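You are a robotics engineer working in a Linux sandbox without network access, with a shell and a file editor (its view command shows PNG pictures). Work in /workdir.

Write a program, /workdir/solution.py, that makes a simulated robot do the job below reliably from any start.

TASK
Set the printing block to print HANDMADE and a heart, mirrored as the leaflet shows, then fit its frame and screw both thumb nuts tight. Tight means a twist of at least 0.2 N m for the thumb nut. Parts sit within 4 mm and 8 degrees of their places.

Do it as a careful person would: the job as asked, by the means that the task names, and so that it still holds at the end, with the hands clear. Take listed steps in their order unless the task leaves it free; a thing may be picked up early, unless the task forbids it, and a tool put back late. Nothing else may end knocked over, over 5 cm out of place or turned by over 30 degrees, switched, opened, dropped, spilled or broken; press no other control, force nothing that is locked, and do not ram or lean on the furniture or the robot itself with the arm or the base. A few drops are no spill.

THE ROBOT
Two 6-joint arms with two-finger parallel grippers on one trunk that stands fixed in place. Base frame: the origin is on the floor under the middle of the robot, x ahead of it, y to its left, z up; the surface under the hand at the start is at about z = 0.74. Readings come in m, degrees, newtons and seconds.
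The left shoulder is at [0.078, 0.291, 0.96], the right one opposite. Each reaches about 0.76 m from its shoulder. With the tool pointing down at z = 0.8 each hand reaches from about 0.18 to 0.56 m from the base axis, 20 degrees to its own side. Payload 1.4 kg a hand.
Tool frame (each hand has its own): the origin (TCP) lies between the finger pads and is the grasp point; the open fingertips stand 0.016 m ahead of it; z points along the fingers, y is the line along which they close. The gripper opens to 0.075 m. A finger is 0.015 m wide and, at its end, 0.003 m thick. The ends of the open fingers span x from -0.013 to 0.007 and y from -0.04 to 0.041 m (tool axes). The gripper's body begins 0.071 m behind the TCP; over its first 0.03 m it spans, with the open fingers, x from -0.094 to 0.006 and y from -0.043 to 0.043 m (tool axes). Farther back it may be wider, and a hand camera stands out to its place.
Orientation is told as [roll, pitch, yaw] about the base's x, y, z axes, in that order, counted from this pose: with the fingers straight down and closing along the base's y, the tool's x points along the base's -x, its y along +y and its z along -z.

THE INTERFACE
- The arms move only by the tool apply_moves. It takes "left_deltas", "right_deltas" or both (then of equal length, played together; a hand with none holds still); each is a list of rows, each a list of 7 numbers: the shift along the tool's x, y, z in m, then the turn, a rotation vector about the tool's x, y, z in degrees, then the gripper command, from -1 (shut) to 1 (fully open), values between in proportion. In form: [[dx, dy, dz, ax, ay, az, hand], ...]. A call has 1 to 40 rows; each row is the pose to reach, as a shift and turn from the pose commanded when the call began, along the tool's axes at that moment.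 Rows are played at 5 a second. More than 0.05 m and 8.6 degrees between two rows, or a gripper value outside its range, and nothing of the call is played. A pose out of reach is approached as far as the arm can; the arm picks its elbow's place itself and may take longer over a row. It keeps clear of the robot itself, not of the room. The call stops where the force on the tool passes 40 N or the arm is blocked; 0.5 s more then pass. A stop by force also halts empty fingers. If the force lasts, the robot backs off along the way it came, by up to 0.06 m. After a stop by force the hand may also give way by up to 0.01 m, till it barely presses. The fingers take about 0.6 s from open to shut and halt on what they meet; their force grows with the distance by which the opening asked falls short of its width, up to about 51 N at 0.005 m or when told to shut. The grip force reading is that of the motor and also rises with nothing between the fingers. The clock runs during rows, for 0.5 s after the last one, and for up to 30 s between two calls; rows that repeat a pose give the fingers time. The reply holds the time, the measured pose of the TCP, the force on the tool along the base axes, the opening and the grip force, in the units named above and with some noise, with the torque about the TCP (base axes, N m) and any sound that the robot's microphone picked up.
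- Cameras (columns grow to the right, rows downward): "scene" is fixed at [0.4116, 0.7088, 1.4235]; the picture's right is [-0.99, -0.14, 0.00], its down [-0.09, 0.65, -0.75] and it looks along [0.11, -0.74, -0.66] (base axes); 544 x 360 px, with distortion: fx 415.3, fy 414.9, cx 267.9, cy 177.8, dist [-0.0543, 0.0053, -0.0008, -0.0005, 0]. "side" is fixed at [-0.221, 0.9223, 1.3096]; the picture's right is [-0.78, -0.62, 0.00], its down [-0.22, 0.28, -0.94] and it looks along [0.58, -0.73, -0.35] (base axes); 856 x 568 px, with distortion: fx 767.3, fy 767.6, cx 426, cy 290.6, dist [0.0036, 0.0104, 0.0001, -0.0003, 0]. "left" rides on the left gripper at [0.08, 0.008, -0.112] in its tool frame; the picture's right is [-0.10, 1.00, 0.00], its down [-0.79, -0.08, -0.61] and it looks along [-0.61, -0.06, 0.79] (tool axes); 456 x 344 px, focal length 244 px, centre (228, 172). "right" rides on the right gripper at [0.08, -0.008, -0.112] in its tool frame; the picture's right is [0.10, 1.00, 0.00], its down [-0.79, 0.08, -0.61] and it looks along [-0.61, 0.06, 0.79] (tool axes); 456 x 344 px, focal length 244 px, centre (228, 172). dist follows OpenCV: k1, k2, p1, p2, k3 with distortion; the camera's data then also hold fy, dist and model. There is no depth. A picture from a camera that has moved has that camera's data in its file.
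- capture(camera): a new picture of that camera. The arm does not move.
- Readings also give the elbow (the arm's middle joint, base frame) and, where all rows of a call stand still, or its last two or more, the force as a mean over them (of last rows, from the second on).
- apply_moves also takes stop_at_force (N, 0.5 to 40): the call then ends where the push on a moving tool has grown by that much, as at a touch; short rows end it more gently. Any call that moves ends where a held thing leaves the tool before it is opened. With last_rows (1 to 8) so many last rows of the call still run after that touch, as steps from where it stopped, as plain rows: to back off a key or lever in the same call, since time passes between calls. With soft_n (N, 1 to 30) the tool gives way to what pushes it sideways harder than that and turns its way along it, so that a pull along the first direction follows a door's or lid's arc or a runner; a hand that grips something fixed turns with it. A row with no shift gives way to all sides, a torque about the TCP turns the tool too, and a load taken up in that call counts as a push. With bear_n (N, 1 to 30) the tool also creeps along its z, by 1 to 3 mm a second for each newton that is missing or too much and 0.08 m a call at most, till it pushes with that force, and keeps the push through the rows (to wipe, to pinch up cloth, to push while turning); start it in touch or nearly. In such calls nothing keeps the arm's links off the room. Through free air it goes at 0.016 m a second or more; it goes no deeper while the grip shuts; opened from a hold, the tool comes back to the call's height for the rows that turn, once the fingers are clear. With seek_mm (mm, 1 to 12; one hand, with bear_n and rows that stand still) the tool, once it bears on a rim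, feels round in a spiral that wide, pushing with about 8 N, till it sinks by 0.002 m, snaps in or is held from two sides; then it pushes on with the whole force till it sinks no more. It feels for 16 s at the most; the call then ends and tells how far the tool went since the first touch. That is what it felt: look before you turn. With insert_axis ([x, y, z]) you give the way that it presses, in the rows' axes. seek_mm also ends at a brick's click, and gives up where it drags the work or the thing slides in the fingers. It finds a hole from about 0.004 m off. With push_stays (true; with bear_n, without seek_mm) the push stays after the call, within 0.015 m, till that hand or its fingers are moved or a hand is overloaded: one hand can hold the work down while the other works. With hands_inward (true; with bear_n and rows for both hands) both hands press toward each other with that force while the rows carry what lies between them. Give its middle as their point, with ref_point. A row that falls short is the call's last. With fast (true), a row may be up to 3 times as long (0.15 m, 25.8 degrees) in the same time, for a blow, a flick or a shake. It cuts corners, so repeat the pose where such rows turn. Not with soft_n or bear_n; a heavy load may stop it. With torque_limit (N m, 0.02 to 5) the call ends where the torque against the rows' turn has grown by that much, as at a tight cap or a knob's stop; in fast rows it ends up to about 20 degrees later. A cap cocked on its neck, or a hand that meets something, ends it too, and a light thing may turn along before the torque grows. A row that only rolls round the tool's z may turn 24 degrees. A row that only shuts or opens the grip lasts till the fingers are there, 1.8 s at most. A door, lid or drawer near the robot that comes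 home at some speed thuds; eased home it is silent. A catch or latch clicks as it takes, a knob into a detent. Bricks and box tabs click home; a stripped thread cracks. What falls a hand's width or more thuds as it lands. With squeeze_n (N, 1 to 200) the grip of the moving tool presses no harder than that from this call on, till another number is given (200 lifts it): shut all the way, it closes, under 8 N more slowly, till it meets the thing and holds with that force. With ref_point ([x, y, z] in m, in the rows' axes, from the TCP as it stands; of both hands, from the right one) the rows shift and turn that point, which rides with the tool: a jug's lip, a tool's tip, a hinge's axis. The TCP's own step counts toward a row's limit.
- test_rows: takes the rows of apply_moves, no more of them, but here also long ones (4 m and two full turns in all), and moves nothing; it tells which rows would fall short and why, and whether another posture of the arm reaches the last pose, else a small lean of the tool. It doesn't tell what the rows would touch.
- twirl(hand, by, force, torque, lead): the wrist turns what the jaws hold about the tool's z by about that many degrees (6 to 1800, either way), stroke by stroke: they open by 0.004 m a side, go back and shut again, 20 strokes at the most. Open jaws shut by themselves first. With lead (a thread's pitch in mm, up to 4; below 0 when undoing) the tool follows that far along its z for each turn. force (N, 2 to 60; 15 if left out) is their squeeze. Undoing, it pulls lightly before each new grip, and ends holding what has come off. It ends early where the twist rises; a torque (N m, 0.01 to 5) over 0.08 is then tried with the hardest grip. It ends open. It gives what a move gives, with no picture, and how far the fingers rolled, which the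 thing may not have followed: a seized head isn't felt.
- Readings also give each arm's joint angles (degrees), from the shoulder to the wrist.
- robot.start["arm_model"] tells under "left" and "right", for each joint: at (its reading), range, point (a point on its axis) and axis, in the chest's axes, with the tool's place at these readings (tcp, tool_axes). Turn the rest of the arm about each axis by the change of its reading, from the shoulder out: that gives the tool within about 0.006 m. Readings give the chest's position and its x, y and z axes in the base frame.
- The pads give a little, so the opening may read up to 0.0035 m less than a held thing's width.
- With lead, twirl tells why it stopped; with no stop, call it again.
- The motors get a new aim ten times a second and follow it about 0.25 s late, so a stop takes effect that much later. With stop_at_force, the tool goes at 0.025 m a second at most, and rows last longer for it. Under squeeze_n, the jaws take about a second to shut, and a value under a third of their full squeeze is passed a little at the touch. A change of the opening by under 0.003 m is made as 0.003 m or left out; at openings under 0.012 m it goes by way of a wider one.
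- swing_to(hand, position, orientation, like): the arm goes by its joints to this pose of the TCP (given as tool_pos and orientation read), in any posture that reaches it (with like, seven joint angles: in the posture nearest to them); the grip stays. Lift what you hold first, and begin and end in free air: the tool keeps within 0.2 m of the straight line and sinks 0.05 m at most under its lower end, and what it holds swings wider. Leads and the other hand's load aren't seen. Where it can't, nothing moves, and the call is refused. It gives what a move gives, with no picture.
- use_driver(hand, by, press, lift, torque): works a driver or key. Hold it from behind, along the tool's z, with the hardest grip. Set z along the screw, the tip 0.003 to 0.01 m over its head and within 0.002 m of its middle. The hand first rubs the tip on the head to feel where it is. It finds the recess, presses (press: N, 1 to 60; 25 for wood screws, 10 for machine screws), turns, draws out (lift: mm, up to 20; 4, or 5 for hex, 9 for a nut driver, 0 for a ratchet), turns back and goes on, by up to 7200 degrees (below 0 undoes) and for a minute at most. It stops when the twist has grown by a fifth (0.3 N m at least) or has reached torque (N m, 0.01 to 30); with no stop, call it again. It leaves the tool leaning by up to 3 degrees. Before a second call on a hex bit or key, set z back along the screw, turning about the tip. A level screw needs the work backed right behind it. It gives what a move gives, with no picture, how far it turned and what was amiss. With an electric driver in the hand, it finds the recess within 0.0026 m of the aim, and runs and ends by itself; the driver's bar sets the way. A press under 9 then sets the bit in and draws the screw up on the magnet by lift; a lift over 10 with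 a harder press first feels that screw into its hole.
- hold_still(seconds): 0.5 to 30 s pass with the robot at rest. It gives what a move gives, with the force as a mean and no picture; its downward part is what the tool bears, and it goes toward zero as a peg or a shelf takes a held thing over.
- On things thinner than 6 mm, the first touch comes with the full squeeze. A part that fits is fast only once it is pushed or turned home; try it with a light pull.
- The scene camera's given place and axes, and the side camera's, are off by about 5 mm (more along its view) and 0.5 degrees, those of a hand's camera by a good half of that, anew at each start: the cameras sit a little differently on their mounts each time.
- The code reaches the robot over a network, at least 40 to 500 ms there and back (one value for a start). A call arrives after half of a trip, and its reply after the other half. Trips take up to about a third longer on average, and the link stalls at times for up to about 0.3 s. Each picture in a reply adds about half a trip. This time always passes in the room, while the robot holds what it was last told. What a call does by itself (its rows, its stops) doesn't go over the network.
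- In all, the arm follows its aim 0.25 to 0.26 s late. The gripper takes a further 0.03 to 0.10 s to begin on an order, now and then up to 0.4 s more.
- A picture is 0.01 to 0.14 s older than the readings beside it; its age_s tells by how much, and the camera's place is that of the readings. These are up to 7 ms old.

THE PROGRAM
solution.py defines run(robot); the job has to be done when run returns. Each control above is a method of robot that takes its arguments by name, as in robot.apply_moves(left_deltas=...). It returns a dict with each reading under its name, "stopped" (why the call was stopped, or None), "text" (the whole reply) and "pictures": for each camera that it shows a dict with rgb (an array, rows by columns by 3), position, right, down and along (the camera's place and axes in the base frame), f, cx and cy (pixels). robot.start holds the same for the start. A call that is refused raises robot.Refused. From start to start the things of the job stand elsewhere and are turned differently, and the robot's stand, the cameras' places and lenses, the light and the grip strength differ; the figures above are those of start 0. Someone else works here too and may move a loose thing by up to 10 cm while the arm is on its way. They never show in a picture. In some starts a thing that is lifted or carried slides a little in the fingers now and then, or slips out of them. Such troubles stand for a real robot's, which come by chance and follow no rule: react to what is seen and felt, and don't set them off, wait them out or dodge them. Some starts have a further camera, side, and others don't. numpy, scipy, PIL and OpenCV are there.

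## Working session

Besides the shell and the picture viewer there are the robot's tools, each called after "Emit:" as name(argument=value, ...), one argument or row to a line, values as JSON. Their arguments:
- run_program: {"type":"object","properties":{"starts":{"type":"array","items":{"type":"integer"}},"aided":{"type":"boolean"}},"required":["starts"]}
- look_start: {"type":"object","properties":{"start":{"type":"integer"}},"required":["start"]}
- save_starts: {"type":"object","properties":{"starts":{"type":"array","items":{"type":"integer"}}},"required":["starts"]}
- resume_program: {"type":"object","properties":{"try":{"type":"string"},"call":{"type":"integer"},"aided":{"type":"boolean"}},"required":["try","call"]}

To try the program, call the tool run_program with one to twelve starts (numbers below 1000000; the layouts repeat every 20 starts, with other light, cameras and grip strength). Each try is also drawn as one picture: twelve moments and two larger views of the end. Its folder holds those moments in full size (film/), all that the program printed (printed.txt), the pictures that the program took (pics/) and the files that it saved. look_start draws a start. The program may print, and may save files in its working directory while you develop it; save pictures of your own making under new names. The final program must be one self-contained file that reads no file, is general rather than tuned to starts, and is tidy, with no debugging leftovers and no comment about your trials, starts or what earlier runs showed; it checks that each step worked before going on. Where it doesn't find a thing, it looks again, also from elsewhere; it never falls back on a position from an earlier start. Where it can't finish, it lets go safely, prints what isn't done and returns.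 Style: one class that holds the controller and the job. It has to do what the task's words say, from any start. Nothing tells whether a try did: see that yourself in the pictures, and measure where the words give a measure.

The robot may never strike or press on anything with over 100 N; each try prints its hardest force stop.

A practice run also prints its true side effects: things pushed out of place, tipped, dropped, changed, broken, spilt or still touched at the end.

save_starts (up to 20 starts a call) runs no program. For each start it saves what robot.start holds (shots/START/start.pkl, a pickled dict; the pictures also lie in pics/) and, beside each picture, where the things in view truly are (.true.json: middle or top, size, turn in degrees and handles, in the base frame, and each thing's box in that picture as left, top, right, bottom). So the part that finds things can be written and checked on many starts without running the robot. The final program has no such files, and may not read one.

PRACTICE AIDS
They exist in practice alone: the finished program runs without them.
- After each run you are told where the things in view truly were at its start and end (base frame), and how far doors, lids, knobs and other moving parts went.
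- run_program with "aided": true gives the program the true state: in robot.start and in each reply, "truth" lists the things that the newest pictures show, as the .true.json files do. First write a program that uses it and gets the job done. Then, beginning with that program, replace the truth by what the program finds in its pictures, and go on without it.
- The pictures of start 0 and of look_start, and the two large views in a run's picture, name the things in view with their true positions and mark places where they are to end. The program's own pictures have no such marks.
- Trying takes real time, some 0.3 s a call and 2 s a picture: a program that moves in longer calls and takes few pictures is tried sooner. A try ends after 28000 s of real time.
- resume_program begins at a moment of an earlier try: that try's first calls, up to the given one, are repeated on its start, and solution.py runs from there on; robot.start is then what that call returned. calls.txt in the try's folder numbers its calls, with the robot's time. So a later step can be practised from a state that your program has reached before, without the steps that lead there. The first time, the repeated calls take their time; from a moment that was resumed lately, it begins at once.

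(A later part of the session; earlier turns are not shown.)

```bash
cd /workdir && sed -n 1180,1560p solution.py
```

```text
            merit, share = self.coverage(view, self.scene(), body)
            if merit > 0.3 and share > (0.4 if large else 0.6 if lost else 0.8) and body.agreement > 0.4:
                self.enter(body, lost)

    def enter(self, body, lost):
        """Puts a found thing in the map, as the nearest of the lost ones if there are any."""
        offsets = apply(inverse(self.holder.pose), body.pose[:3, 3]) - STUDS
        if body.kind == "nut" and np.linalg.norm(offsets[:, :2], axis=1).min() < 5 * MM:
            body.pose = shift(0, np.sign(offsets[:, 1].mean()) * STUDS[0, 1], max(offsets[0, 2], FRAME_TOP))
            body.parent = self.holder
        body.shape = SHAPES[body.kind]
        body.covariance = 50 * self.unrest(body) + (0 if body.parent else body.covariance)
        if lost:
            old = min(lost, key=lambda other: np.linalg.norm((self.place_of(other) - self.place_of(body))[:3, 3]))
            vars(old).update(vars(body), letter=old.letter)
        else:
            self.bodies.append(body)

    def read_letters(self, view):
        """Names the loose blocks, and measures by their letters where the blocks in the slot stand."""
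        for block in self.of_kind("block"):
            if block.parent is self.holder:
                merits = self.match_letters(view, block, [block.letter], 5)
                merit, _, upside_down, offset = merits[0] if merits else (0.0, None, False, None)
                block.shown, block.agreement = 10 * bool(merits), 0.0
                if merit > 0.6 and not upside_down and abs(offset[0]) < 2.2 * MM:
                    block.pose, block.agreement = shift(0, offset[1]) @ block.pose, merit
            elif block.shown and block.agreement > 0.4 and block.parent is None:
                merits = self.match_letters(view, block, GLYPHS, 1.5)
                if merits and merits[0][0] > 0.55 and merits[0][0] - merits[1][0] > max(0.08, block.sureness):
                    (_, block.letter, upside_down, _), block.sureness = merits[0], merits[0][0] - merits[1][0]
                    if upside_down or block.letter in SAME_UPSIDE_DOWN and block.pose[0, 0] < -0.1:
                        block.pose = block.pose @ turn(0, 0, np.pi)

    # ------------------------------------------------------------------ planning

    def gaps(self, poses, points, ignored=None, floor=True):
        """How near these points come, in each of these poses, to the floor and to the things that lie about."""
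        world = points @ poses[:, :3, :3].swapaxes(1, 2) + poses[:, None, :3, 3]
        gaps = (world[..., 2] - self.floor_at(world)).min(1) if floor else np.ones(len(poses))
        rows = np.nonzero(world[..., 2] < 0.09)[0]
        world = world[world[..., 2] < 0.09]
        for body in self.scene():
            if body is not ignored and body is not self.board and all(link.kind != "hand" for link in self.chain(body)):
                local = apply(inverse(self.place_of(body)), world)
                near = np.linalg.norm(local - body.shape.middle, axis=1) < body.shape.radius + 0.03
                for part in body.shape.parts if near.any() else ():
                    np.minimum.at(gaps, rows[near], (local[near] @ part.planes[:, :3].T + part.planes[:, 3]).max(1))
        return gaps

    def hand_gaps(self, poses, other):
        """How near a hand in each of these poses comes to the other hand."""
        points = skin(hand_shape(75))[::3]
        local = np.array([apply(inverse(other.hand.pose) @ pose, points) for pose in poses])
        return np.min([(local @ part.planes[:, :3].T + part.planes[:, 3]).max(2).min(1)
                       for part in other.hand.shape.parts[:len(HAND_BOXES)]], axis=0)

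    def route(self, arm, goal, height):
        """Joint angles from here to there, with the shoulder holding the tool at this height or more on the way."""
        path = np.vstack([[arm.aim] * 5, np.linspace(arm.aim, goal, 30), [goal] * 5])
        first, last = self.true_pose(arm, path)[[0, -1], 2, 3]
        wanted = np.interp(np.arange(40), [0, 5, 34, 39], [first, max(first, height), max(last, height), last])
        for _ in range(3):
            tool = self.true_pose(arm, path)[:, :3, 3]
            path[:, 1] += (tool[:, 2] - wanted) / np.linalg.norm(tool[:, :2] - arm.links[0, :2], axis=1)
        return path

    def travel(self, arm, pose):
        """Goes to a pose in free air, over whatever is in the way, once the other arm is parked."""
        for other in self.arms:
            if other is not arm:
                self.park(other)
        self.cross(arm, pose)

    def cross(self, arm, pose):
        goal = self.joints_for(arm, pose)
        if self.room(arm, goal) < DEG:
            raise Trouble("a pose is out of reach")
        points, clear = arm.hand.shape.corners, TRAVEL_HEIGHT + 15 * MM * (arm.held is self.frame)
        if arm.held:
            points = np.vstack([points, apply(arm.held.pose, arm.held.shape.corners)])
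        for height in np.arange(80, 200, 8) * MM:
            path = self.route(arm, goal, height)
            poses = self.true_pose(arm, path)
            if (points @ poses[5:35, 2, :3].T + poses[5:35, 2, 3]).min() > clear:
                break
        steps = np.array([step_to(*pair) for pair in zip(poses, poses[1:])])
        lengths = np.max([np.linalg.norm(steps[:, :3], axis=1) / (28 * MM),
                          np.linalg.norm(steps[:, 3:], axis=1) / (6 * DEG),
                          np.abs(np.diff(path[:, :5], axis=0)).max(1) / (5 * DEG)], axis=0)
        rows = np.r_[0, np.cumsum(lengths + 1e-6)]
        times = eased(int(1.5 * rows[-1]) + 1) * rows[-1]
        arm.parked = False
        self.play(arm, np.column_stack([np.interp(times, rows, angles) for angles in path.T]))

    def park(self, arm):
        if not arm.parked:
            self.cross(arm, arm.park)
            arm.parked = True

    def strain(self, arm, poses, lift=0.04):
        """What it costs this arm to work at these tool poses and above them; infinite out of reach."""
        room = np.minimum(*(self.room(arm, self.joints_for(arm, raised(poses, height))) for height in (0, lift)))
        return np.where(room > 4 * DEG, 1.5 * np.exp(-room / (8 * DEG)), np.inf)

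    def spots(self, body):
        """Free places on the board where a part can be set down and gripped anew."""
        places = [self.board.pose @ shift(x * MM, y * MM) for x, y in product((-128, -100, 21), range(-160, 161, 20))]
        yaws = (0, 180) if body.kind == "frame" else (0, 90, 180, 270)
        poses = np.array([place @ turn(0, 0, yaw * DEG) for place in places for yaw in yaws])
        if body.kind == "frame":
            poses = np.vstack([poses, [raised(cradle.pose, CRADLE_TOP) for cradle in self.of_kind("cradle")]])
        return list(poses[self.gaps(poses, skin(body.shape), body, False) > np.where(poses[:, 2, 3] > 0, -MM, 12 * MM)])

    def nearest_spot(self, arm):
        """The free place at which this arm can most easily set down what it holds."""
        spots = np.array(self.spots(arm.held))
        tools = spots @ inverse(arm.held.pose)
        ways = [np.linalg.norm(step_to(arm.hand.pose, tool) * [3, 3, 3, 1, 1, 1]) for tool in tools]
        cramped = self.gaps(tools, skin(hand_shape(round(arm.opening / MM) + 14)), arm.held) < 0
        costs = self.strain(arm, tools) + ways + 3 * cramped + 2 * (spots[:, 2, 3] < MM)
        return spots[np.argmin(costs)]

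    def plan(self, body, goals, headroom, last_arm, direct):
        """The first move of the cheapest way to bring a part to one of these poses:
        the arm, the grip, and the spot at which to set it down, or None if that move ends at the goal."""
        grips = GRIPS[body.kind]
        holds = np.array([grip.pose for grip in grips])
        for spots in ([], self.spots(body)):
            states = np.array([self.place_of(body)] + spots + [raised(goal, headroom) for goal in goals])
            final = np.arange(len(states)) > len(spots)
            tools = states[:, None] @ holds
            approaches = states[final, None] @ APPROACHES.get(body.kind, np.eye(4)) @ holds
            slant = np.arccos(np.clip(-tools[..., 2, :3] @ WEDGE, -1, 1))
            costs = np.where(slant < 70 * DEG, 0.5 * slant ** 2 + [grip.cost / 2 for grip in grips], np.inf)[:, None]
            costs = costs + np.where(final[:, None, None], np.array([grip.fitting for grip in grips]).T, 0)
            for number, arm in enumerate(self.arms):
                costs[final, number] += self.strain(arm, approaches, 0.028) / 2 if last_arm in (arm, None) else np.inf
                usable = np.isfinite(costs[:, number])
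                costs[:, number][usable] += self.strain(arm, tools[usable])
            costs += np.linalg.norm(states[:, :3, 3] - states[0, :3, 3], axis=1)[:, None, None] * ~final[:, None, None]
            costs[0] += [0.2 * body.tried.count(grip) if direct or np.isinf(grip.fitting).all() else np.inf
                         for grip in grips]
            costs, checked = costs.reshape(len(states), -1), set()
            while moves := self.cheapest_moves(costs, final, 3 if spots else 1):
                fresh = {(state, action) for start, action, end in moves for state in (start, end)} - checked
                if not fresh:
                    _, action, end = moves[0]
                    spot = None if final[end] else states[end]
                    return self.arms[action // len(grips)], grips[action % len(grips)], spot
                for state, action in fresh:
                    grip = grips[action % len(grips)]
                    openings = [round((grip.width + 2 * room) / MM) for room in (0, FINGER_ROOM)]
                    points = np.vstack([skin(hand_shape(opening)) for opening in openings])
                    gap = self.gaps(tools[state, action % len(grips)][None], points, body)[0]
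                    costs[state, action] += np.inf if gap < 0.3 * MM else 0.4 * np.exp(-gap / (2 * MM))
                checked |= fresh
        self.lose(body)
        raise Trouble(f"the {body.kind} can't be gripped where it seems to lie")

    @staticmethod
    def cheapest_moves(costs, final, most):
        """The cheapest chain of moves from state 0 to a final one, given what each action costs in each state."""
        values = [np.where(final, 0.0, np.inf)]
        for _ in range(most):
            values.append(np.where(final, 0.0, (1.5 + costs + (costs + values[-1][:, None]).min(0)).min(1)))
        moves, state = [], 0
        while np.isfinite(values.pop()[state]) and not final[state]:
            onward = costs + values[-1][:, None]
            action = np.argmin(costs[state] + onward.min(0))
            moves.append((state, action, np.argmin(onward[:, action])))
            state = moves[-1][2]
        return moves

    # ------------------------------------------------------------------ taking and setting down

    def reparent(self, body, parent, covariance):
        body.pose = inverse(self.place_of(parent)) @ self.place_of(body)
        body.parent, body.covariance = parent, covariance

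    def detach(self, arm):
        body, arm.held = arm.held, None
        self.reparent(body, None, spread(2, 2, 2, 3, 3, 3))
        return body

    def release(self, arm, rest, parent=None):
        """Opens the fingers round a part that then lies in this pose on its parent, and draws the hand up."""
        body = self.detach(arm)
        body.pose, body.parent = rest, parent
        body.covariance = 50 * self.unrest(body)
        self.set_opening(arm, body.width + 2 * FINGER_ROOM)
        self.rise(arm, HOVER)

    def sight(self, arm, *bodies, search=False):
        """Looks, and makes sure that these things show where the map has them; if not, they count as lost."""
        for _ in range(2):
            view = self.look(arm, search)
            missing = [body for body in bodies if not view.fitted or body.lost or body.shown < 4
                       or body.agreement < (0.25 if body is self.holder else 0.3 if body is arm.held else 0.4)]
            if not missing:
                return
        for body in missing:
            if not any(body is other.held for other in self.arms):
                self.lose(body)
        raise Trouble(f"the {missing[0].kind} is not seen where it should be")

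    def close_on(self, arm, body, width, squeeze):
        """Shuts the fingers on a thing; it counts as lost if they don't stop at its width."""
        self.set_opening(arm, 0, squeeze)
        if not -4.5 * MM < arm.opening - width < 2 * MM:
            self.lose(body)
            raise Trouble(f"the fingers did not close on the {body.kind}")

    def pick(self, arm, body, grip):
        arm.grip, planned = min(grip.width + 2 * FINGER_ROOM, FULL_OPENING), self.place_of(body)
        body.tried.append(grip)
        self.travel(arm, raised(planned @ grip.pose, HOVER))
        self.sight(arm, body, search=True)
        change = step_to(planned, self.place_of(body))
        if np.linalg.norm(change[:3]) > 10 * MM or np.linalg.norm(change[3:]) > 15 * DEG:
            raise Trouble(f"the {body.kind} lies otherwise than planned")
        goal = self.place_of(body) @ grip.pose
        self.settle(arm, goal, 2.5 * MM if body.kind == "frame" else 1.3 * MM)
        if body.kind == "frame":
            self.glide(arm, raised(goal, -3 * MM), free=False)
        before = arm.hand.pose
        self.close_on(arm, body, grip.width, SQUEEZE[body.kind])
        arm.held, body.width = body, arm.opening
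        held = inverse(moved(before, 0.7 * step_to(before, arm.hand.pose))) @ self.place_of(body)
        body.pose, body.parent = shift(0, -apply(held, body.shape.middle)[1]) @ held, arm.hand
        body.shape, body.covariance = SHAPES[body.kind], spread(1, 0.7, 1, 1, 1.5, 1)
        self.rise(arm, HOVER)
        if body.kind == "frame":
            self.look(arm)

    def put_down(self, arm, spot):
        body = arm.held
        self.travel(arm, raised(spot, HOVER) @ inverse(body.pose))
        self.look(arm, search=True)
        if spot[2, 3] < MM and self.gaps(spot[None], skin(body.shape), body, False)[0] < 3 * MM:
            raise Trouble("something is in the way")
        tool = spot @ inverse(body.pose)
        lift = max(0, -apply(tool, arm.hand.shape.corners)[:, 2].min())
        self.glide(arm, raised(tool, lift - 0.7 * MM), pace=8 * MM, free=False)
        self.release(arm, spot)
        self.look(arm)

    def fetch(self, body, goals, headroom=0.0, last_arm=None, direct=True):
        """Takes up a part. Returns the arm if it can carry it to a goal; else sets it down for a better grip."""
        arm, grip, spot = self.plan(body, goals, headroom, last_arm, direct)
        self.pick(arm, body, grip)
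        if spot is None:
            return arm
        return self.put_down(arm, spot)

    # ------------------------------------------------------------------ searching

    def survey(self):
        """Looks over the whole board, each half with the hand on that side."""
        for arm in self.arms:
            for x, y, distance in (-80, 120, 0.13), (-30, 215, 0.11), (45, 215, 0.09):
                self.inspect(apply(self.board.pose, (x * MM, y * MM * arm.side, 0)), distance, (0,), [arm])

    def viewpoint(self, arm, points, distance, headings, busy=None):
        """The cost and the pose of this arm's best view of one of these points from this far, clear of a busy hand."""
        poses = np.array([shift(*point) @ hand_pose((0, 0, 0), heading, lean, 0, (10, 0, distance / MM))
                          for point, heading, lean in product(points, headings, (20, 10, 0, -10, -20, -35))])
        costs = self.strain(arm, poses, 0.01) + 2 * poses[:, 2, :3] @ (-0.33, 0, 0.94)
        costs += 0.1 * poses[:, 0, 0] + 0.3 * arm.parked
        if busy:
            gaps = self.hand_gaps(poses, busy)
            costs += np.where(gaps > 25 * MM, np.exp(-gaps / (30 * MM)), np.inf)
        return costs.min(), poses[np.argmin(costs)]

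    def inspect(self, point, distance, headings=range(-90, 91, 30), arms=None):
        """Looks at a point from about this far above, with the empty hand that suits best. Returns the view, if any."""
        views = [(*self.viewpoint(arm, [point], distance, headings), arm) for arm in arms or self.arms if not arm.held]
        cost, pose, arm = min(views, key=lambda entry: entry[0], default=(np.inf, None, None))
        if np.isinf(cost):
            return None
        arm.grip = FULL_OPENING
        self.travel(arm, pose)
        return self.look(arm, search=True)

    def search_nearby(self):
        """Looks where the lost things were last, and closely at the blocks whose letters are unread."""
        for body in list(self.bodies):
            if body.lost or body.kind == "block" and not body.sureness:
                self.inspect(self.place_of(body)[:3, 3] * [1, 1, 0] + [0, 0, 30 * MM], 0.11 if body.lost else 0.06)

    def search_from_afar(self):
        """Checks the map with the fixed camera while both arms are parked, and looks closely at what it lacks."""
        for arm in self.arms:
            self.park(arm)
        view = self.make_view(self.capture("scene"), self.scene_camera, np.eye(4))
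        self.register_anew(view)
        for kind in ("holder", "frame"):
            self.add_strays(view, kind)
        for pixel in [pixel for kind in ("block", "nut") for pixel in self.stray_blobs(view, self.scene(), kind)[:3]]:
            self.inspect(self.ground_point(view, pixel, 20 * MM), 0.11)

    def seek(self, find, name):
        """Searches in one way after another until find() gives something."""
        for search in self.search_nearby, self.search_from_afar, self.survey, self.search_nearby:
            if not find():
                search()
        if not find():
            raise Trouble(f"the {name} is not found")
        return find()

    def approach(self, arm, goal, body):
        """Travels to the pose goal() near the holder and looks at this thing; again if the goal has moved."""
        for _ in range(3):
            aimed = goal()
            self.travel(arm, aimed)
            self.sight(arm, body, self.holder)
            if np.linalg.norm(step_to(aimed, goal())[:3]) < 8 * MM:
                return
        raise Trouble("the holder does not stay in its place")

    def other(self, arm):
        return self.arms[arm is self.arms[0]]

    # ------------------------------------------------------------------ the type

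    def row(self):
        """The blocks that stand in the slot, from the robot's right to its left."""
        blocks = [block for block in self.of_kind("block") if block.parent is self.holder]
        return sorted(blocks, key=lambda block: block.pose[1, 3])

    def block_in(self, number):
        """The right block, if it stands in the slot at about this place."""
        return next((block for block in self.row() if block.letter == TYPE[number]
                     and abs(block.pose[1, 3] - PLACES[number][1, 3]) < 8 * MM), None)

    def block_in_way(self, number):
        """The last of the blocks that are in or over the slot from this place on."""
        places = {block: apply(inverse(self.holder.pose) @ self.place_of(block), block.shape.middle) / MM
                  for block in self.of_kind("block")}
        set_before = [self.block_in(before) for before in range(number)]
        first = PLACES[number][1, 3] / MM - 8
        return max((block for block, (x, y, _) in places.items() if abs(x) < 32 and first < y < 128
                    and block not in set_before), key=lambda block: places[block][1], default=None)

    def loose_block(self, letter):
        """A block with this letter, or else one that has fallen over, so that its letter can't be read."""
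        blocks = [block for block in self.of_kind("block") if block.parent is None
                  and (block.letter == letter if block.sureness else tilt_of(block.pose) > 25 * DEG)]
        return max(blocks, key=lambda block: (block.sureness > 0, block.pose[1, 3]), default=None)

    def set_block(self, number):
        """Brings the next block to its place; one that is in the way or has fallen over is first stood on the board."""
        in_way = self.block_in_way(number)
        block = in_way or self.seek(lambda: self.loose_block(TYPE[number]), f"{TYPE[number]} block")
        self.row_checked = False
        arm = self.fetch(block, [self.holder.pose @ PLACES[number]], direct=block.sureness > 0 and not in_way)
        if arm:
            self.insert(arm, number)

    def insert(self, arm, number):
        """Pushes the row up from its open end, dips one edge of the foot into the slot,
        slides it to the wall, and lowers the block along that wall."""
        block, along = arm.held, {0: 1.5, len(TYPE) - 1: -1.6}.get(number, -0.4)
        before = self.block_in(number - 1) if number else None
        beside = 9 + max(0.0, (before.pose - PLACES[number - 1])[1, 3] / MM) if before else 0.0

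        def tool(x, y, z, pitch=0.0):
            """The tool's pose with the block this far from the slot's mouth (mm) and its near edge dipped (degrees)."""
            mouth = raised(PLACES[number], HOLDER_TOP - SLOT_FLOOR)
            offset = shift(x * MM, (y + along) * MM, z * MM) @ turn(0, -pitch * DEG, 0)
            return self.holder.pose @ mouth @ offset @ inverse(block.pose)

        self.approach(arm, lambda: tool(2, beside, 38, 10), block)
        for _ in range(4):
            if number and finger_margin(inverse(block.pose)) < 0.7 * MM:
                raise Trouble("the fingers would catch the next block")
            self.settle(arm, tool(2.5, beside, 10, 15), 2.5 * MM)
            self.sight(arm, block, self.holder)
            self.glide(arm, tool(3, 0, 6, 15), tool(3, 0, -0.3, 15), tool(-4, 0, -1.2, 15), tool(-4, 0, -3.2, 9),
                       tool(-3, 0, -8, 4), pace=4 * MM, free=False)
            if step_to(tool(0, 0, -8, 4), arm.hand.pose)[2] < 3.5 * MM:
```

```bash
cd /workdir && sed -n 1560,1883p solution.py; cat xd.py; cat build.py; wc -l src/*
```

```text
            if step_to(tool(0, 0, -8, 4), arm.hand.pose)[2] < 3.5 * MM:
                break
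            self.glide(arm, tool(0, 1, 10, 4), pace=6 * MM, free=False)
            self.sight(arm, block, self.holder)
        else:
            raise Trouble("the block did not enter the slot")
        self.glide(arm, tool(0, 0, -12.7), pace=4 * MM, free=False)
        self.release(arm, shift(0, (inverse(self.holder.pose) @ self.place_of(block))[1, 3], SLOT_FLOOR), self.holder)
        block.shape, block.covariance = SHAPES["type"], None
        self.close_up_row(block)
        view = self.look(arm)
        if any(other.shown and not other.agreement for other in self.row()):
            self.check_row()
        elif view.fitted:
            self.close_up_row(block)

    def close_up_row(self, pusher):
        """Moves the blocks of the map's row as far as this one must have pushed them."""
        row = self.row()
        middle = row.index(pusher)
        for side, blocks in (-1, row[middle::-1]), (1, row[middle:]):
            for inner, outer in zip(blocks, blocks[1:]):
                reach = max(side * outer.pose[1, 3], side * inner.pose[1, 3] + BLOCK_WIDTH)
                outer.pose = shift(0, side * reach, SLOT_FLOOR)

    def read_row(self):
        """Reads the row from the robot's side, where a block's height and its place along the slot show apart.
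        Returns the last view and the blocks that none of the views showed at their places."""
        view, doubtful = None, {block: number for number in range(len(TYPE)) if (block := self.block_in(number))}
        for distance, heading in (0.07, 0), (0.05, 20), (0.09, -20):
            seen = self.inspect(apply(self.holder.pose, (0, 0, PAD_TOP)), distance, (heading,))
            if seen and seen.fitted:
                view = seen
                doubtful = {block: number for block, number in doubtful.items()
                            if not block.agreement or abs(block.pose[1, 3] - PLACES[number][1, 3]) > 3.6 * MM}
                if not doubtful:
                    break
        if not view:
            raise Trouble("there is no view of the row")
        return view, list(doubtful)

    def check_row(self):
        """Blocks that don't stand right count as loose again, and so will be set anew."""
        view, wrong = self.read_row()
        for block in wrong:
            self.reparent(block, None, None)
            block.shape, block.sureness = SHAPES["block"], 0.0
            self.refit(view, block, spread(2, 3, 5, 4, 4, 2))
            if self.coverage(view, self.scene(), block)[0] < 0:
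                self.lose(block)
        if wrong:
            raise Trouble("a block does not stand right")
        self.row_checked = True

    # ------------------------------------------------------------------ the frame

    def fit_frame(self):
        frame = self.seek(lambda: None if self.frame.lost else self.frame, "frame")
        frame.pose = frame.pose @ turn(0, 0, np.pi * (frame.pose[0, 0] < 0))
        holes = apply(inverse(self.holder.pose) @ frame.pose, STUDS) - STUDS
        if np.abs(holes[:, :2]).max() < 2 * MM and holes[:, 2].max() < FRAME_TOP:
            frame.pose, frame.parent = shift(0, 0, HOLDER_TOP), self.holder
        elif arm := self.fetch(frame, [raised(self.holder.pose, HOLDER_TOP)], 14 * MM):
            self.lower_frame(arm)
            self.release(arm, shift(0, 0, HOLDER_TOP), self.holder)

    def press_frame(self):
        """Presses both ends of the frame down; if they are not felt at their seats, the frame counts as loose again."""
        for _ in range(2):
            heights = [self.press_end(arm) for arm in self.arms]
            if np.abs(heights).max() < 3 * MM:
                self.frame.pose, self.frame.covariance = shift(0, 0, HOLDER_TOP), spread(0.4, 0.4, 0, 0, 0, 0.2)
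                self.frame_pressed = True
                return
        self.reparent(self.frame, None, None)
        self.refit(self.look(self.arms[-1]), self.frame, spread(3, 3, 8, 3, 3, 1))
        raise Trouble("the frame does not lie flat on the holder")

    def press_end(self, arm):
        """Presses this arm's end of the frame with the shut fingers. Returns how far above its seat that end lies."""
        poses = np.array([hand_pose((0, 90 * arm.side, FRAME_TOP / MM), heading, -20, 0, FINGERTIP)
                          for heading in range(-60, 61, 30)])
        pose = poses[np.argmin(self.strain(arm, self.holder.pose @ poses))]
        arm.grip = 0
        self.approach(arm, lambda: self.holder.pose @ raised(pose, 25 * MM), self.holder)
        self.glide(arm, self.holder.pose @ raised(pose, -8 * MM), pace=6 * MM, free=False, stop_at_force=22)
        give = GIVE_PER_NEWTON * self.reply[arm.name + "_contact_force"][2]
        height = step_to(self.holder.pose @ pose, arm.hand.pose)[2] + give
        self.rise(arm, HOVER)
        return height

    def lower_frame(self, arm):
        """Lets the frame down over the type and then onto the studs, with the other hand's camera watching.
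        Where it is caught, it is lifted a little and aimed anew."""
        frame, level = self.frame, PAD_TOP
        row = shift(-0.3 * MM, np.mean([block.pose[1, 3] for block in self.row()]))

        def seat(height):
            return raised(self.holder.pose @ row if level == PAD_TOP else self.holder.pose, height)

        def holes():
            """How far the frame's two holes are from their seats."""
            return apply(inverse(seat(0)) @ self.place_of(frame), STUDS) - STUDS

        self.travel(arm, seat(level + 18 * MM) @ inverse(frame.pose))
        helper = self.watch_end(arm)
        self.watch(helper, arm)
        for attempt in range(30):
            self.settle(arm, seat(level + 2.5 * MM) @ inverse(frame.pose))
            self.watch(helper, arm)
            if np.linalg.norm(holes()[:, :2], axis=1).max() > (1.3 + 0.5 * (attempt % 3)) * MM:
                continue
            self.glide(arm, seat(level - 7 * MM) @ inverse(frame.pose), pace=3 * MM, free=False)
            self.watch(helper, arm)
            if holes()[:, 2].max() < STUD_TOP - 1.8 * MM:
                return
            level = STUD_TOP if holes()[:, 2].max() < STUD_TOP + 2.5 * MM else PAD_TOP
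        raise Trouble("the frame did not go onto the studs")

    def watch_end(self, arm):
        """Brings the other hand's camera to its end of the holder, and returns that arm."""
        helper = self.other(arm)
        points = apply(self.holder.pose, [(0, helper.side * y * MM, 40 * MM) for y in (115, 135, 155)])
        cost, pose = self.viewpoint(helper, points, 0.06, (-15, 0, 15), busy=arm)
        if np.isinf(cost):
            raise Trouble("the other hand has no view of the holder")
        helper.grip = FULL_OPENING
        self.cross(helper, pose)
        return helper

    def watch(self, helper, arm):
        """Measures how the frame lies in the hand, and with the other hand's camera where it is over the holder."""
        self.frame.covariance = spread(1.5, 1.5, 1, 1, 1, 0.4)
        self.look(arm)
        self.frame.covariance = spread(1.5, 1.5, 0.7, 0.3, 0.3, 0.3)
        self.sight(helper, self.frame, self.holder)

    # ------------------------------------------------------------------ the thumb nuts

    def stud(self, arm, height=0.0):
        """The place at this height on the stud at this arm's end of the holder."""
        return self.holder.pose @ shift(0, arm.side * STUDS[0, 1], height)

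    def nut_on(self, arm):
        on_holder = [nut for nut in self.of_kind("nut") if nut.parent is self.holder]
        return next((nut for nut in on_holder if nut.pose[1, 3] * arm.side > 0), None)

    def loose_nut(self, arm):
        loose = [nut for nut in self.of_kind("nut") if nut.parent is None]
        return max(loose, key=lambda nut: nut.pose[1, 3] * arm.side, default=None)

    def is_tight(self, arm):
        return self.twists[arm.name] > SURELY_TIGHT

    def start_nut(self, arm):
        """Sets a nut on this arm's stud, aiming anew until the stud's tip has entered it."""
        if self.of_kind("nut", lost=True):
            self.search_nearby()
        nut = self.seek(lambda: self.nut_on(arm) or self.loose_nut(arm), "thumb nut")
        turns = np.array([turn(0, 0, yaw * DEG) for yaw in range(0, 360, 30)])
        if nut.parent or not self.fetch(nut, list(self.stud(arm, STUD_TOP) @ turns), 10 * MM, arm):
            return
        heading = turns[np.argmin(self.strain(arm, self.stud(arm, STUD_TOP) @ turns @ inverse(nut.pose)))]

        def tool(height):
            return self.stud(arm, STUD_TOP + height * MM) @ heading @ inverse(nut.pose)

        self.approach(arm, lambda: tool(14), nut)
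        for _ in range(6):
            self.settle(arm, tool(3))
            self.glide(arm, tool(-5), pace=3 * MM, free=False)
            self.sight(arm, nut, self.holder)
            places = [self.place_of(nut)[:3, 3], self.stud(arm, THREAD_TOP)[:3, 3]]
            seen, wanted = apply(inverse(arm.hand.pose @ arm.mount), places)
            if np.linalg.norm(seen * wanted[2] / seen[2] - wanted) < 1.3 * MM and abs(seen[2] - wanted[2]) < 4.5 * MM:
                self.release(arm, shift(0, arm.side * STUDS[0, 1], THREAD_TOP), self.holder)
                self.sight(arm, nut)
                return
            if nut.agreement < 0.45:
                raise Trouble("the nut has tilted in the fingers")
        raise Trouble("the nut did not go onto its stud")

    def widest_stroke(self, arm):
        """The tool's first and last pose, seen from the stud, in the longest clockwise stroke that the arm can make."""
        poses = np.array([[hand_pose((0, 0, 50.5), heading, lean) for heading in range(180, -180, -10)]
                          for lean in (0, -10, -20)])
        strains = self.strain(arm, self.stud(arm) @ poses, 20 * MM)
        for count in range(18, 5, -1):
            costs = np.array([np.convolve(row, np.ones(count), "valid") for row in strains])
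            if np.isfinite(costs.min()):
                lean, first = np.unravel_index(np.argmin(costs), costs.shape)
                return poses[lean, first], poses[lean, first + count - 1]
        raise Trouble("the arm has no room to turn the nut")

    def hold_holder(self, arm):
        """Grips the holder at this arm's end and presses it down, so that it can't turn."""
        pose = hand_pose((0, 99 * arm.side, 10), -90 * arm.side, -25, 0, FINGERTIP)
        arm.grip = FULL_OPENING
        self.cross(arm, self.holder.pose @ raised(pose, HOVER))
        self.sight(arm, self.holder)
        self.settle(arm, self.holder.pose @ pose)
        self.close_on(arm, self.holder, 60 * MM, 45)
        self.glide(arm, self.holder.pose @ raised(pose, -6 * MM), free=False)

    def tighten(self, arm):
        """Turns the nut down stroke by stroke with a light grip, and at its seat twists it with the hardest one.
        Between two strokes the hand turns back above the nut and is aimed anew."""
        nut, (first, last), snug, height = self.nut_on(arm), self.widest_stroke(arm), False, np.inf
        arm.grip = NUT_WIDTH + 2 * FINGER_ROOM
        for pose in last, first:
            self.approach(arm, lambda pose=pose: self.stud(arm, 20 * MM) @ pose, self.holder)
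        self.hold_holder(self.other(arm))
        for _ in range(40):
            self.sight(arm, self.holder)
            snug, height = snug or nut.pose[2, 3] > height - 0.15 * MM, nut.pose[2, 3]
            self.settle(arm, self.stud(arm) @ first, 2.5 * MM)
            if snug and height < FRAME_TOP + 1.5 * MM:
                self.twists[arm.name] = self.twist(arm, nut, first)
            else:
                self.stroke(arm, nut, last)
            snug = bool(self.reply["stopped"]) or self.twists[arm.name] > 0.12
            self.set_opening(arm, NUT_WIDTH + 2 * FINGER_ROOM)
            self.rise(arm, 20 * MM)
            if self.is_tight(arm):
                return
            self.glide(arm, self.stud(arm, 20 * MM) @ first, pace=65 * MM, fast=True)
        raise Trouble("the nut does not get tight")

    def stroke(self, arm, nut, end):
        """Turns the nut with a light grip until the tool has this pose or the nut is snug."""
        start = arm.hand.pose
        self.close_on(arm, nut, NUT_WIDTH, 22)
        self.glide(arm, self.stud(arm) @ end, pace=65 * MM, free=False, fast=True, torque_limit=0.15)
        sunk = THREAD_PITCH * abs(step_to(start, arm.hand.pose)[5]) / (2 * np.pi)
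        nut.pose = raised(nut.pose, -np.clip(nut.pose[2, 3] - FRAME_TOP, 0, sunk))

    def twist(self, arm, nut, start):
        """Turns the nut on in small steps until it is well tight. Returns the twist beyond the wrist's own friction."""
        def torque_at(angle):
            self.glide(arm, self.stud(arm) @ turn(0, 0, -angle * DEG) @ start, pace=12 * MM, free=False)
            return self.reply[arm.name + "_ft_torque"][2]

        friction, largest = np.mean([torque_at(3), torque_at(6)]), 0.0
        self.close_on(arm, nut, NUT_WIDTH, 200)
        for angle in range(10, 47, 4):
            largest = max(largest, torque_at(angle) - friction)
            if largest > WELL_TIGHT:
                break
        return largest

    # ------------------------------------------------------------------ the whole job

    def check_result(self):
        if self.read_row()[1]:
            raise Trouble("the type does not read right")
        self.result_checked = True

    def open_steps(self):
        """The steps that remain, in their order: what each is called, and what does it."""
        framed = self.frame.parent is self.holder
        steps = [("find the holder", not self.holder.lost, partial(self.seek, lambda: not self.holder.lost, "holder"))]
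        steps += [(f"set the {letter} in place {number + 1}", framed or self.block_in(number),
                   partial(self.set_block, number)) for number, letter in enumerate(TYPE)]
        steps += [("check the row", self.row_checked, self.check_row), ("fit the frame", framed, self.fit_frame),
                  ("press the frame down", self.frame_pressed, self.press_frame)]
        steps += [(f"set the {arm.name} nut on its stud", self.nut_on(arm) or self.is_tight(arm),
                   partial(self.start_nut, arm)) for arm in self.arms]
        steps += [(f"screw the {arm.name} nut tight", self.is_tight(arm), partial(self.tighten, arm))
                  for arm in self.arms]
        steps += [("check the finished block", self.result_checked, self.check_result)]
        return [(name, action) for name, done, action in steps if not done]

    def free_hands(self):
        """Gets each hand empty and up, wherever the last step has left it."""
        for arm in self.arms:
            if arm.held:
                self.rise(arm, HOVER)
            elif arm.hand.pose[2, 3] < TRAVEL_HEIGHT:
                if arm.grip < arm.opening - 3 * MM or arm.opening < 15 * MM:
                    self.set_opening(arm, max(arm.opening + 2 * FINGER_ROOM, 30 * MM))
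                self.rise(arm, HOVER)
        for arm in self.arms:
            if arm.held:
                self.seek(lambda: not self.holder.lost, "holder")
                self.put_down(arm, self.nearest_spot(arm))

    def attempt(self, name, *actions):
        """Does these actions in turn. Returns whether all went well."""
        try:
            for action in actions:
                action()
        except (Trouble, self.robot.Refused, ValueError, IndexError, cv2.error) as trouble:
            self.report(name, trouble)
            return False
        return True

    def report(self, name, trouble):
        print(f"An attempt to {name} failed: {trouble}.")

    def work(self):
        """Does step after step. Where one keeps failing, the map is checked; in the end it is given up."""
        attempts = Counter()
        while (steps := self.open_steps()) and attempts[steps[0][0]] < 14:
            name, action = steps[0]
            attempts[name] += 1
            checks = (self.search_from_afar, self.survey) if attempts[name] in (6, 10) else (action,)
            self.attempt(name, self.free_hands, *checks)

    def run(self):
        if self.attempt("find the kit", self.find_kit):
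            self.attempt("look over the board", self.survey)
            self.work()
            self.attempt("clear the hands", self.free_hands)
            for arm in self.arms:
                self.attempt("park an arm", partial(self.park, arm))
            undone = [name for name, _ in self.open_steps()]
        else:
            undone = ["the whole job"]
        print(f"Not done: {'; '.join(undone)}." if undone else
              "The printing block is set. Twist on the nuts: {left:.2f} and {right:.2f} N m.".format(**self.twists))


def run(robot):
    PrintingBlockSetter(robot).run()
# ---- dev wrapper: logs
import pickle, time, traceback, sys
T0=time.time()
SC=np.array([1e3,1e3,1e3,1/DEG,1/DEG,1/DEG])
class X(PrintingBlockSetter):
    def __init__(s,robot):
        s.f=open('trace.txt','w'); s.lf=open('log.pkl','wb'); s.n=0; s.npic=0; s.truth=None; super().__init__(robot)
    def snap(s):
        R=s.bodies+[a.hand for a in s.arms]+[s.scene_camera]+s.arms
        return [{k:(('ref',R.index(v)) if isinstance(v,Record) else v) for k,v in vars(r).items() if k not in('shape','tried')} for r in R]
    def restore(s,state):
        R=[Record() for _ in state]
        for r,d in zip(R,state):
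            vars(r).update({k:R[v[1]] if isinstance(v,tuple) and v[:1]==('ref',) else v for k,v in d.items()})
            if 'kind' in d: r.shape=SHAPES.get(r.kind); r.tried=[]
        s.bodies,s.scene_camera,s.arms=R[:-5],R[-3],R[-2:]; s.board,s.holder,s.frame=s.bodies[:3]
        for b in s.of_kind('block'):
            if b.parent is s.holder: b.shape=SHAPES['type']; b.covariance=None; b.pose=shift(0,b.pose[1,3],SLOT_FLOOR)
        for a in s.arms: a.hand.shape=hand_shape(max(0,round(a.opening/MM)))
    def say(s,*a): print(s.n,*a,file=s.f,flush=True)
    def take_readings(s,r):
        s.n+=1; super().take_readings(r)
    def send(s,arm,steps,**o):
        try: super().send(arm,steps,**o)
        finally: s.say('  move',arm.name[0],len(steps),'t%.0f'%s.reply['clock'],'miss',(step_to(s.true_pose(arm,arm.aim),arm.hand.pose)*SC).round(1),'open %.1f'%(arm.opening*1e3),'F',np.round(s.reply[arm.name+'_contact_force']),'Tz',s.reply[arm.name+'_ft_torque'][2],s.reply['stopped'] or '',[l for l in s.reply['text'].split('\n') if 'sound' in l or 'heard' in l] or '')
    def capture(s,name):
        r=s.robot.capture(camera=name); s.n+=1; s.npic+=1; s.pic=r['pictures'][name]; s.truth=r.get('truth'); return s.pic
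    def look(s,arm,search=False):
        t=time.process_time(); p=s.true_pose(arm,arm.joints); h=arm.held and arm.held.pose; v=super().look(arm,search)
        s.say('look',s.npic,arm.name[0],v.fitted,len(v.edges.good),v.edges.good.mean().round(2),'inn',(step_to(p,arm.hand.pose)*SC).round(1),'%.1fs'%(time.process_time()-t),
              ('held',arm.held.shown,round(arm.held.agreement,2),(step_to(h,arm.held.pose)*SC).round(1)) if arm.held else '',[(b.kind,b.letter,int(b.shown),round(float(b.agreement),2),b.lost) for b in s.bodies if b.lost or b.shown>3 and b.agreement<.6] or '')
        pickle.dump(dict(n=s.n,arm=arm.name,pic=s.pic,truth=s.truth,state=s.snap(),fitted=v.fitted),s.lf); s.lf.flush()
        return v
    def sight(s,arm,body,*more,search=False):
        try: super().sight(arm,body,*more,search=search)
        finally:
            if body.kind=='nut': s.say('NUT',s.rel(body),body.shown,round(body.agreement,2),s.tru(body),'holder',(step_to(np.eye(4),s.holder.pose)*SC).round(1)[[0,1,5]])
    def rel(s,b): return (step_to(np.eye(4),inverse(s.holder.pose)@s.place_of(b))*SC).round(1)
    def watch(s,helper,arm):
        body=arm.held; p=s.rel(body)
        try: super().watch(helper,arm)
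        finally: s.say('WATCH',p,'->',s.rel(body),body.shown,round(body.agreement,2),s.tru(body))
    def tru(s,b):
        T=s.truth or []; h=[t for t in T if 'holder' in t['name']]; c=[t for t in T if b.kind in t['name']]
        if not h or not c: return ''
        t=min(c,key=lambda t:np.linalg.norm(np.array(t['centre'][:2])-s.place_of(b)[:2,3]))
        return 'true',s.holder.pose[:3,:3].T@(np.array(t['centre'])-np.r_[h[0]['centre'][:2],BOARD_HEIGHT])*1e3,t['tilt'],t['yaw']
    def plan(s,body,goals,*a,**k):
        t=time.process_time(); r=super().plan(body,goals,*a,**k); T=s.place_of(body)@r[1].pose
        s.say('PLAN',body.kind,body.letter,r[0].name,'psi %.0f slant %.0f tilt %.0f cost %.2f'%(yaw_of(T@DOWN)/DEG,tilt_of(T@DOWN)/DEG,np.arcsin(T[2,1])/DEG,r[1].cost),None if r[2] is None else (step_to(np.eye(4),inverse(s.holder.pose)@r[2])*SC).round(),'%.1fs'%(time.process_time()-t)); return r
    def attempt(s,name,*a):
        if s.bodies: pickle.dump(dict(n=s.n,state=s.snap(),step=True),s.lf)
        s.say('STEP',name,'t%.0f'%getattr(s,'reply',{'clock':0})['clock'],'wall %.0f'%(time.time()-T0)); return super().attempt(name,*a)
    def press_end(s,arm):
        r=super().press_end(arm); s.say('PRESS',arm.name,round(r*1e3,1),s.tru(s.frame)); return r
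    def twist(s,*a):
        r=super().twist(*a); s.say('TWIST',r); return r
    def report(s,step,t):
        s.say('TROUBLE',t); super().report(step,t)
        if not isinstance(t,Trouble): traceback.print_exc(file=sys.stdout)
    def read_row(s):
        r=super().read_row(); s.say('ROW',[(b.letter,round(b.pose[1,3]*1e3,1),round(b.agreement,2)) for b in sorted(s.of_kind('block'),key=lambda b:b.pose[1,3]) if b.parent is s.holder]); return r
def run(robot):
    np.set_printoptions(precision=2,suppress=True,linewidth=250,legacy='1.25')
    s=X(robot)
    try: s.run()
    finally:
        print('calls',s.n,'pics',s.npic,'cpu %.0f'%time.process_time())
        s.say('END',[(b.kind[0],b.letter,*(step_to(np.eye(4),inverse(s.holder.pose)@s.place_of(b))*SC).round(1)) for b in s.bodies])
"""build.py [extra files]: joins src/p*.py into solution.py (one class); extra files are appended as they are."""
import sys,glob,re
out=''; first=True
for f in sorted(glob.glob('/workdir/src/p*.py')):
    s=open(f).read()
    m=re.match(r'class \w+:\n',s)
    if m:
        s=s[m.end():]
        if first: s='class PrintingBlockSetter:\n    """Holds the map of the kit, the two arms and the job."""\n\n'+s; first=False
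    out+=s
for f in sys.argv[1:]: out+='\n\n'+open(f).read()
open('/workdir/solution.py','w').write(out.rstrip()+'\n')
    20 src/p0_head.py
   311 src/p1_geom.py
   193 src/p2_vision.py
   185 src/p3_search.py
   211 src/p4_arms.py
   294 src/p5_look.py
   141 src/p6_plan.py
    82 src/p7_hand.py
   450 src/p8_job.py
  1887 total
```

```bash
cd /workdir && cat an.py; sed -n 170,232p runs/042_start206/calls.txt | tr '\n' ';'; echo; ls runs/042_start206/pics | grep png | tr '\n' ' '; ls *.py | tr '\n' ' '
```

```text
"""an.py: helpers for reading a try's log"""
import sys,io,builtins
exec(open('/workdir/solution.py').read())
np.set_printoptions(precision=1,suppress=True,linewidth=220,legacy='1.25')
def load(run):
    f=open(f'/workdir/runs/{run}/log.pkl','rb'); out=[]
    while True:
        try: out.append(pickle.load(f))
        except EOFError: return out
def at(e):
    s=object.__new__(X); s.f=sys.stdout; s.n=0; s.restore(e['state']); return s
def view_of(s,e):
    arm=s.arms[e['arm']=='right']; return s.make_view(e['pic'],arm.hand,arm.mount)
def overlay(s,e,sc=3):
    v=view_of(s,e); B=s.scene(); E=s.visible_edges(v,B); s.find_edges(v,E,3)
    im=cv2.resize(v.rgb.clip(0,255).astype(np.uint8)[...,::-1],None,fx=sc,fy=sc,interpolation=cv2.INTER_CUBIC)
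    for m,a,f,r in zip(E.middle,E.along,E.found,E.offset):
        c=(255,0,0) if not f else (0,255,0) if abs(r)<0.8 else (0,0,255)
        cv2.line(im,tuple((((m-a*0.3+0.5)*sc-0.5)*16).round().astype(int)),tuple((((m+a*0.3+0.5)*sc-0.5)*16).round().astype(int)),c,1,cv2.LINE_AA,4)
    return im
def sheet(run,looks,box=(120,70,340,260),sc=3,cols=2,out='/workdir/tmp/o.png',raw=False):
    L=[e for e in load(run) if 'pic' in e]; ims=[]
    for k in looks:
        e=L[k-1]; im=cv2.resize(e['pic']['rgb'][...,::-1],None,fx=sc,fy=sc,interpolation=cv2.INTER_CUBIC) if raw else overlay(at(e),e,sc)
        im=im[box[1]*sc:box[3]*sc,box[0]*sc:box[2]*sc].copy(); cv2.putText(im,str(k),(4,18),0,0.6,(0,255,255),2); ims.append(im)
    while len(ims)%cols: ims.append(ims[0]*0)
    cv2.imwrite(out,np.vstack([np.hstack(ims[i:i+cols]) for i in range(0,len(ims),cols)]))
170 386.7 s apply_moves;171 391.7 s apply_moves;172 398.7 s apply_moves;173 398.9 s capture;174 401.5 s apply_moves;175 403.2 s apply_moves;176 405.0 s apply_moves;177 411.5 s apply_moves;178 411.6 s capture;179 413.7 s apply_moves;180 413.9 s capture;181 421.0 s apply_moves;182 423.2 s apply_moves;183 424.9 s apply_moves;184 427.0 s apply_moves;185 427.1 s capture;186 436.0 s apply_moves;187 438.8 s apply_moves;188 439.0 s capture;189 442.1 s apply_moves;190 443.4 s apply_moves;191 445.0 s apply_moves;192 446.9 s apply_moves;193 455.6 s apply_moves;194 458.4 s apply_moves;195 458.5 s capture;196 460.5 s apply_moves;197 460.7 s capture;198 467.1 s apply_moves;199 469.4 s apply_moves;200 470.6 s apply_moves;201 472.4 s apply_moves;202 472.6 s capture;203 478.4 s apply_moves;204 478.5 s capture;205 486.0 s apply_moves;206 486.1 s capture;207 488.6 s apply_moves;208 489.6 s apply_moves;209 491.1 s apply_moves;210 493.1 s apply_moves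;211 493.2 s capture;212 499.2 s apply_moves;213 507.9 s apply_moves;214 510.5 s apply_moves;215 510.7 s capture;216 515.1 s apply_moves;217 515.2 s capture;218 522.7 s apply_moves;219 522.8 s capture;220 540.5 s apply_moves;221 540.7 s capture;222 544.7 s apply_moves;223 544.8 s capture;224 552.5 s apply_moves;225 552.6 s capture;226 564.4 s capture;227 569.8 s apply_moves;228 569.9 s capture;229 573.5 s apply_moves;230 573.7 s capture;231 576.4 s apply_moves;232 576.6 s capture;
000_left.png 000_right.png 000_scene.png 000_side.png 004_left.png 006_left.png 009_left.png 013_right.png 015_right.png 018_right.png 021_right.png 027_right.png 030_right.png 037_right.png 042_left.png 050_left.png 052_left.png 059_left.png 062_left.png 070_left.png 075_left.png 079_left.png 085_left.png 087_left.png 093_left.png 096_left.png 102_left.png 104_left.png 110_left.png 114_right.png 119_right.png 122_right.png 128_right.png 130_right.png 136_right.png 140_right.png 145_left.png 152_left.png 154_left.png 160_left.png 164_right.png 169_right.png 174_right.png 179_left.png 184_left.png 186_left.png 192_left.png 195_right.png 201_right.png 205_right.png 210_left.png 215_left.png 218_left.png 223_left.png 227_left.png 234_left.png 237_left.png 242_left.png 244_left.png 247_left.png 252_left.png 256_left.png 259_left.png 261_scene.png 263_left.png 265_left.png 268_scene.png 269_scene.png 271_left.png 273_left.png 275_left.png 278_right.png 280_right.png 283_right.png 286_left.png 288_left.png 290_scene.png 292_left.png 294_scene.png 296_left.png 298_left.png 300_left.png 303_right.png 305_right.png 307_right.png 311_left.png 313_left.png 315_scene.png 317_left.png 319_left.png 321_scene.png an.py b1.py b2.py b3.py b4.py build.py crop.py dev.py ed.py ex2.py ex3.py exlib.py fake.py hk.py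 kin.py mont.py res.py solution.py solution_v9_tidy.py t1.py t10.py t11.py t12.py t13.py t14.py t15.py t16.py t17.py t18.py t19.py t2.py t20.py t21.py t22.py t23.py t24.py t25.py t26.py t27.py t28.py t29.py t3.py t30.py t31.py t32.py t33.py t4.py t5.py t6.py t7.py t8.py t9.py tr.py x1.py x2.py x3.py xd.py xs.py xt.py 
```

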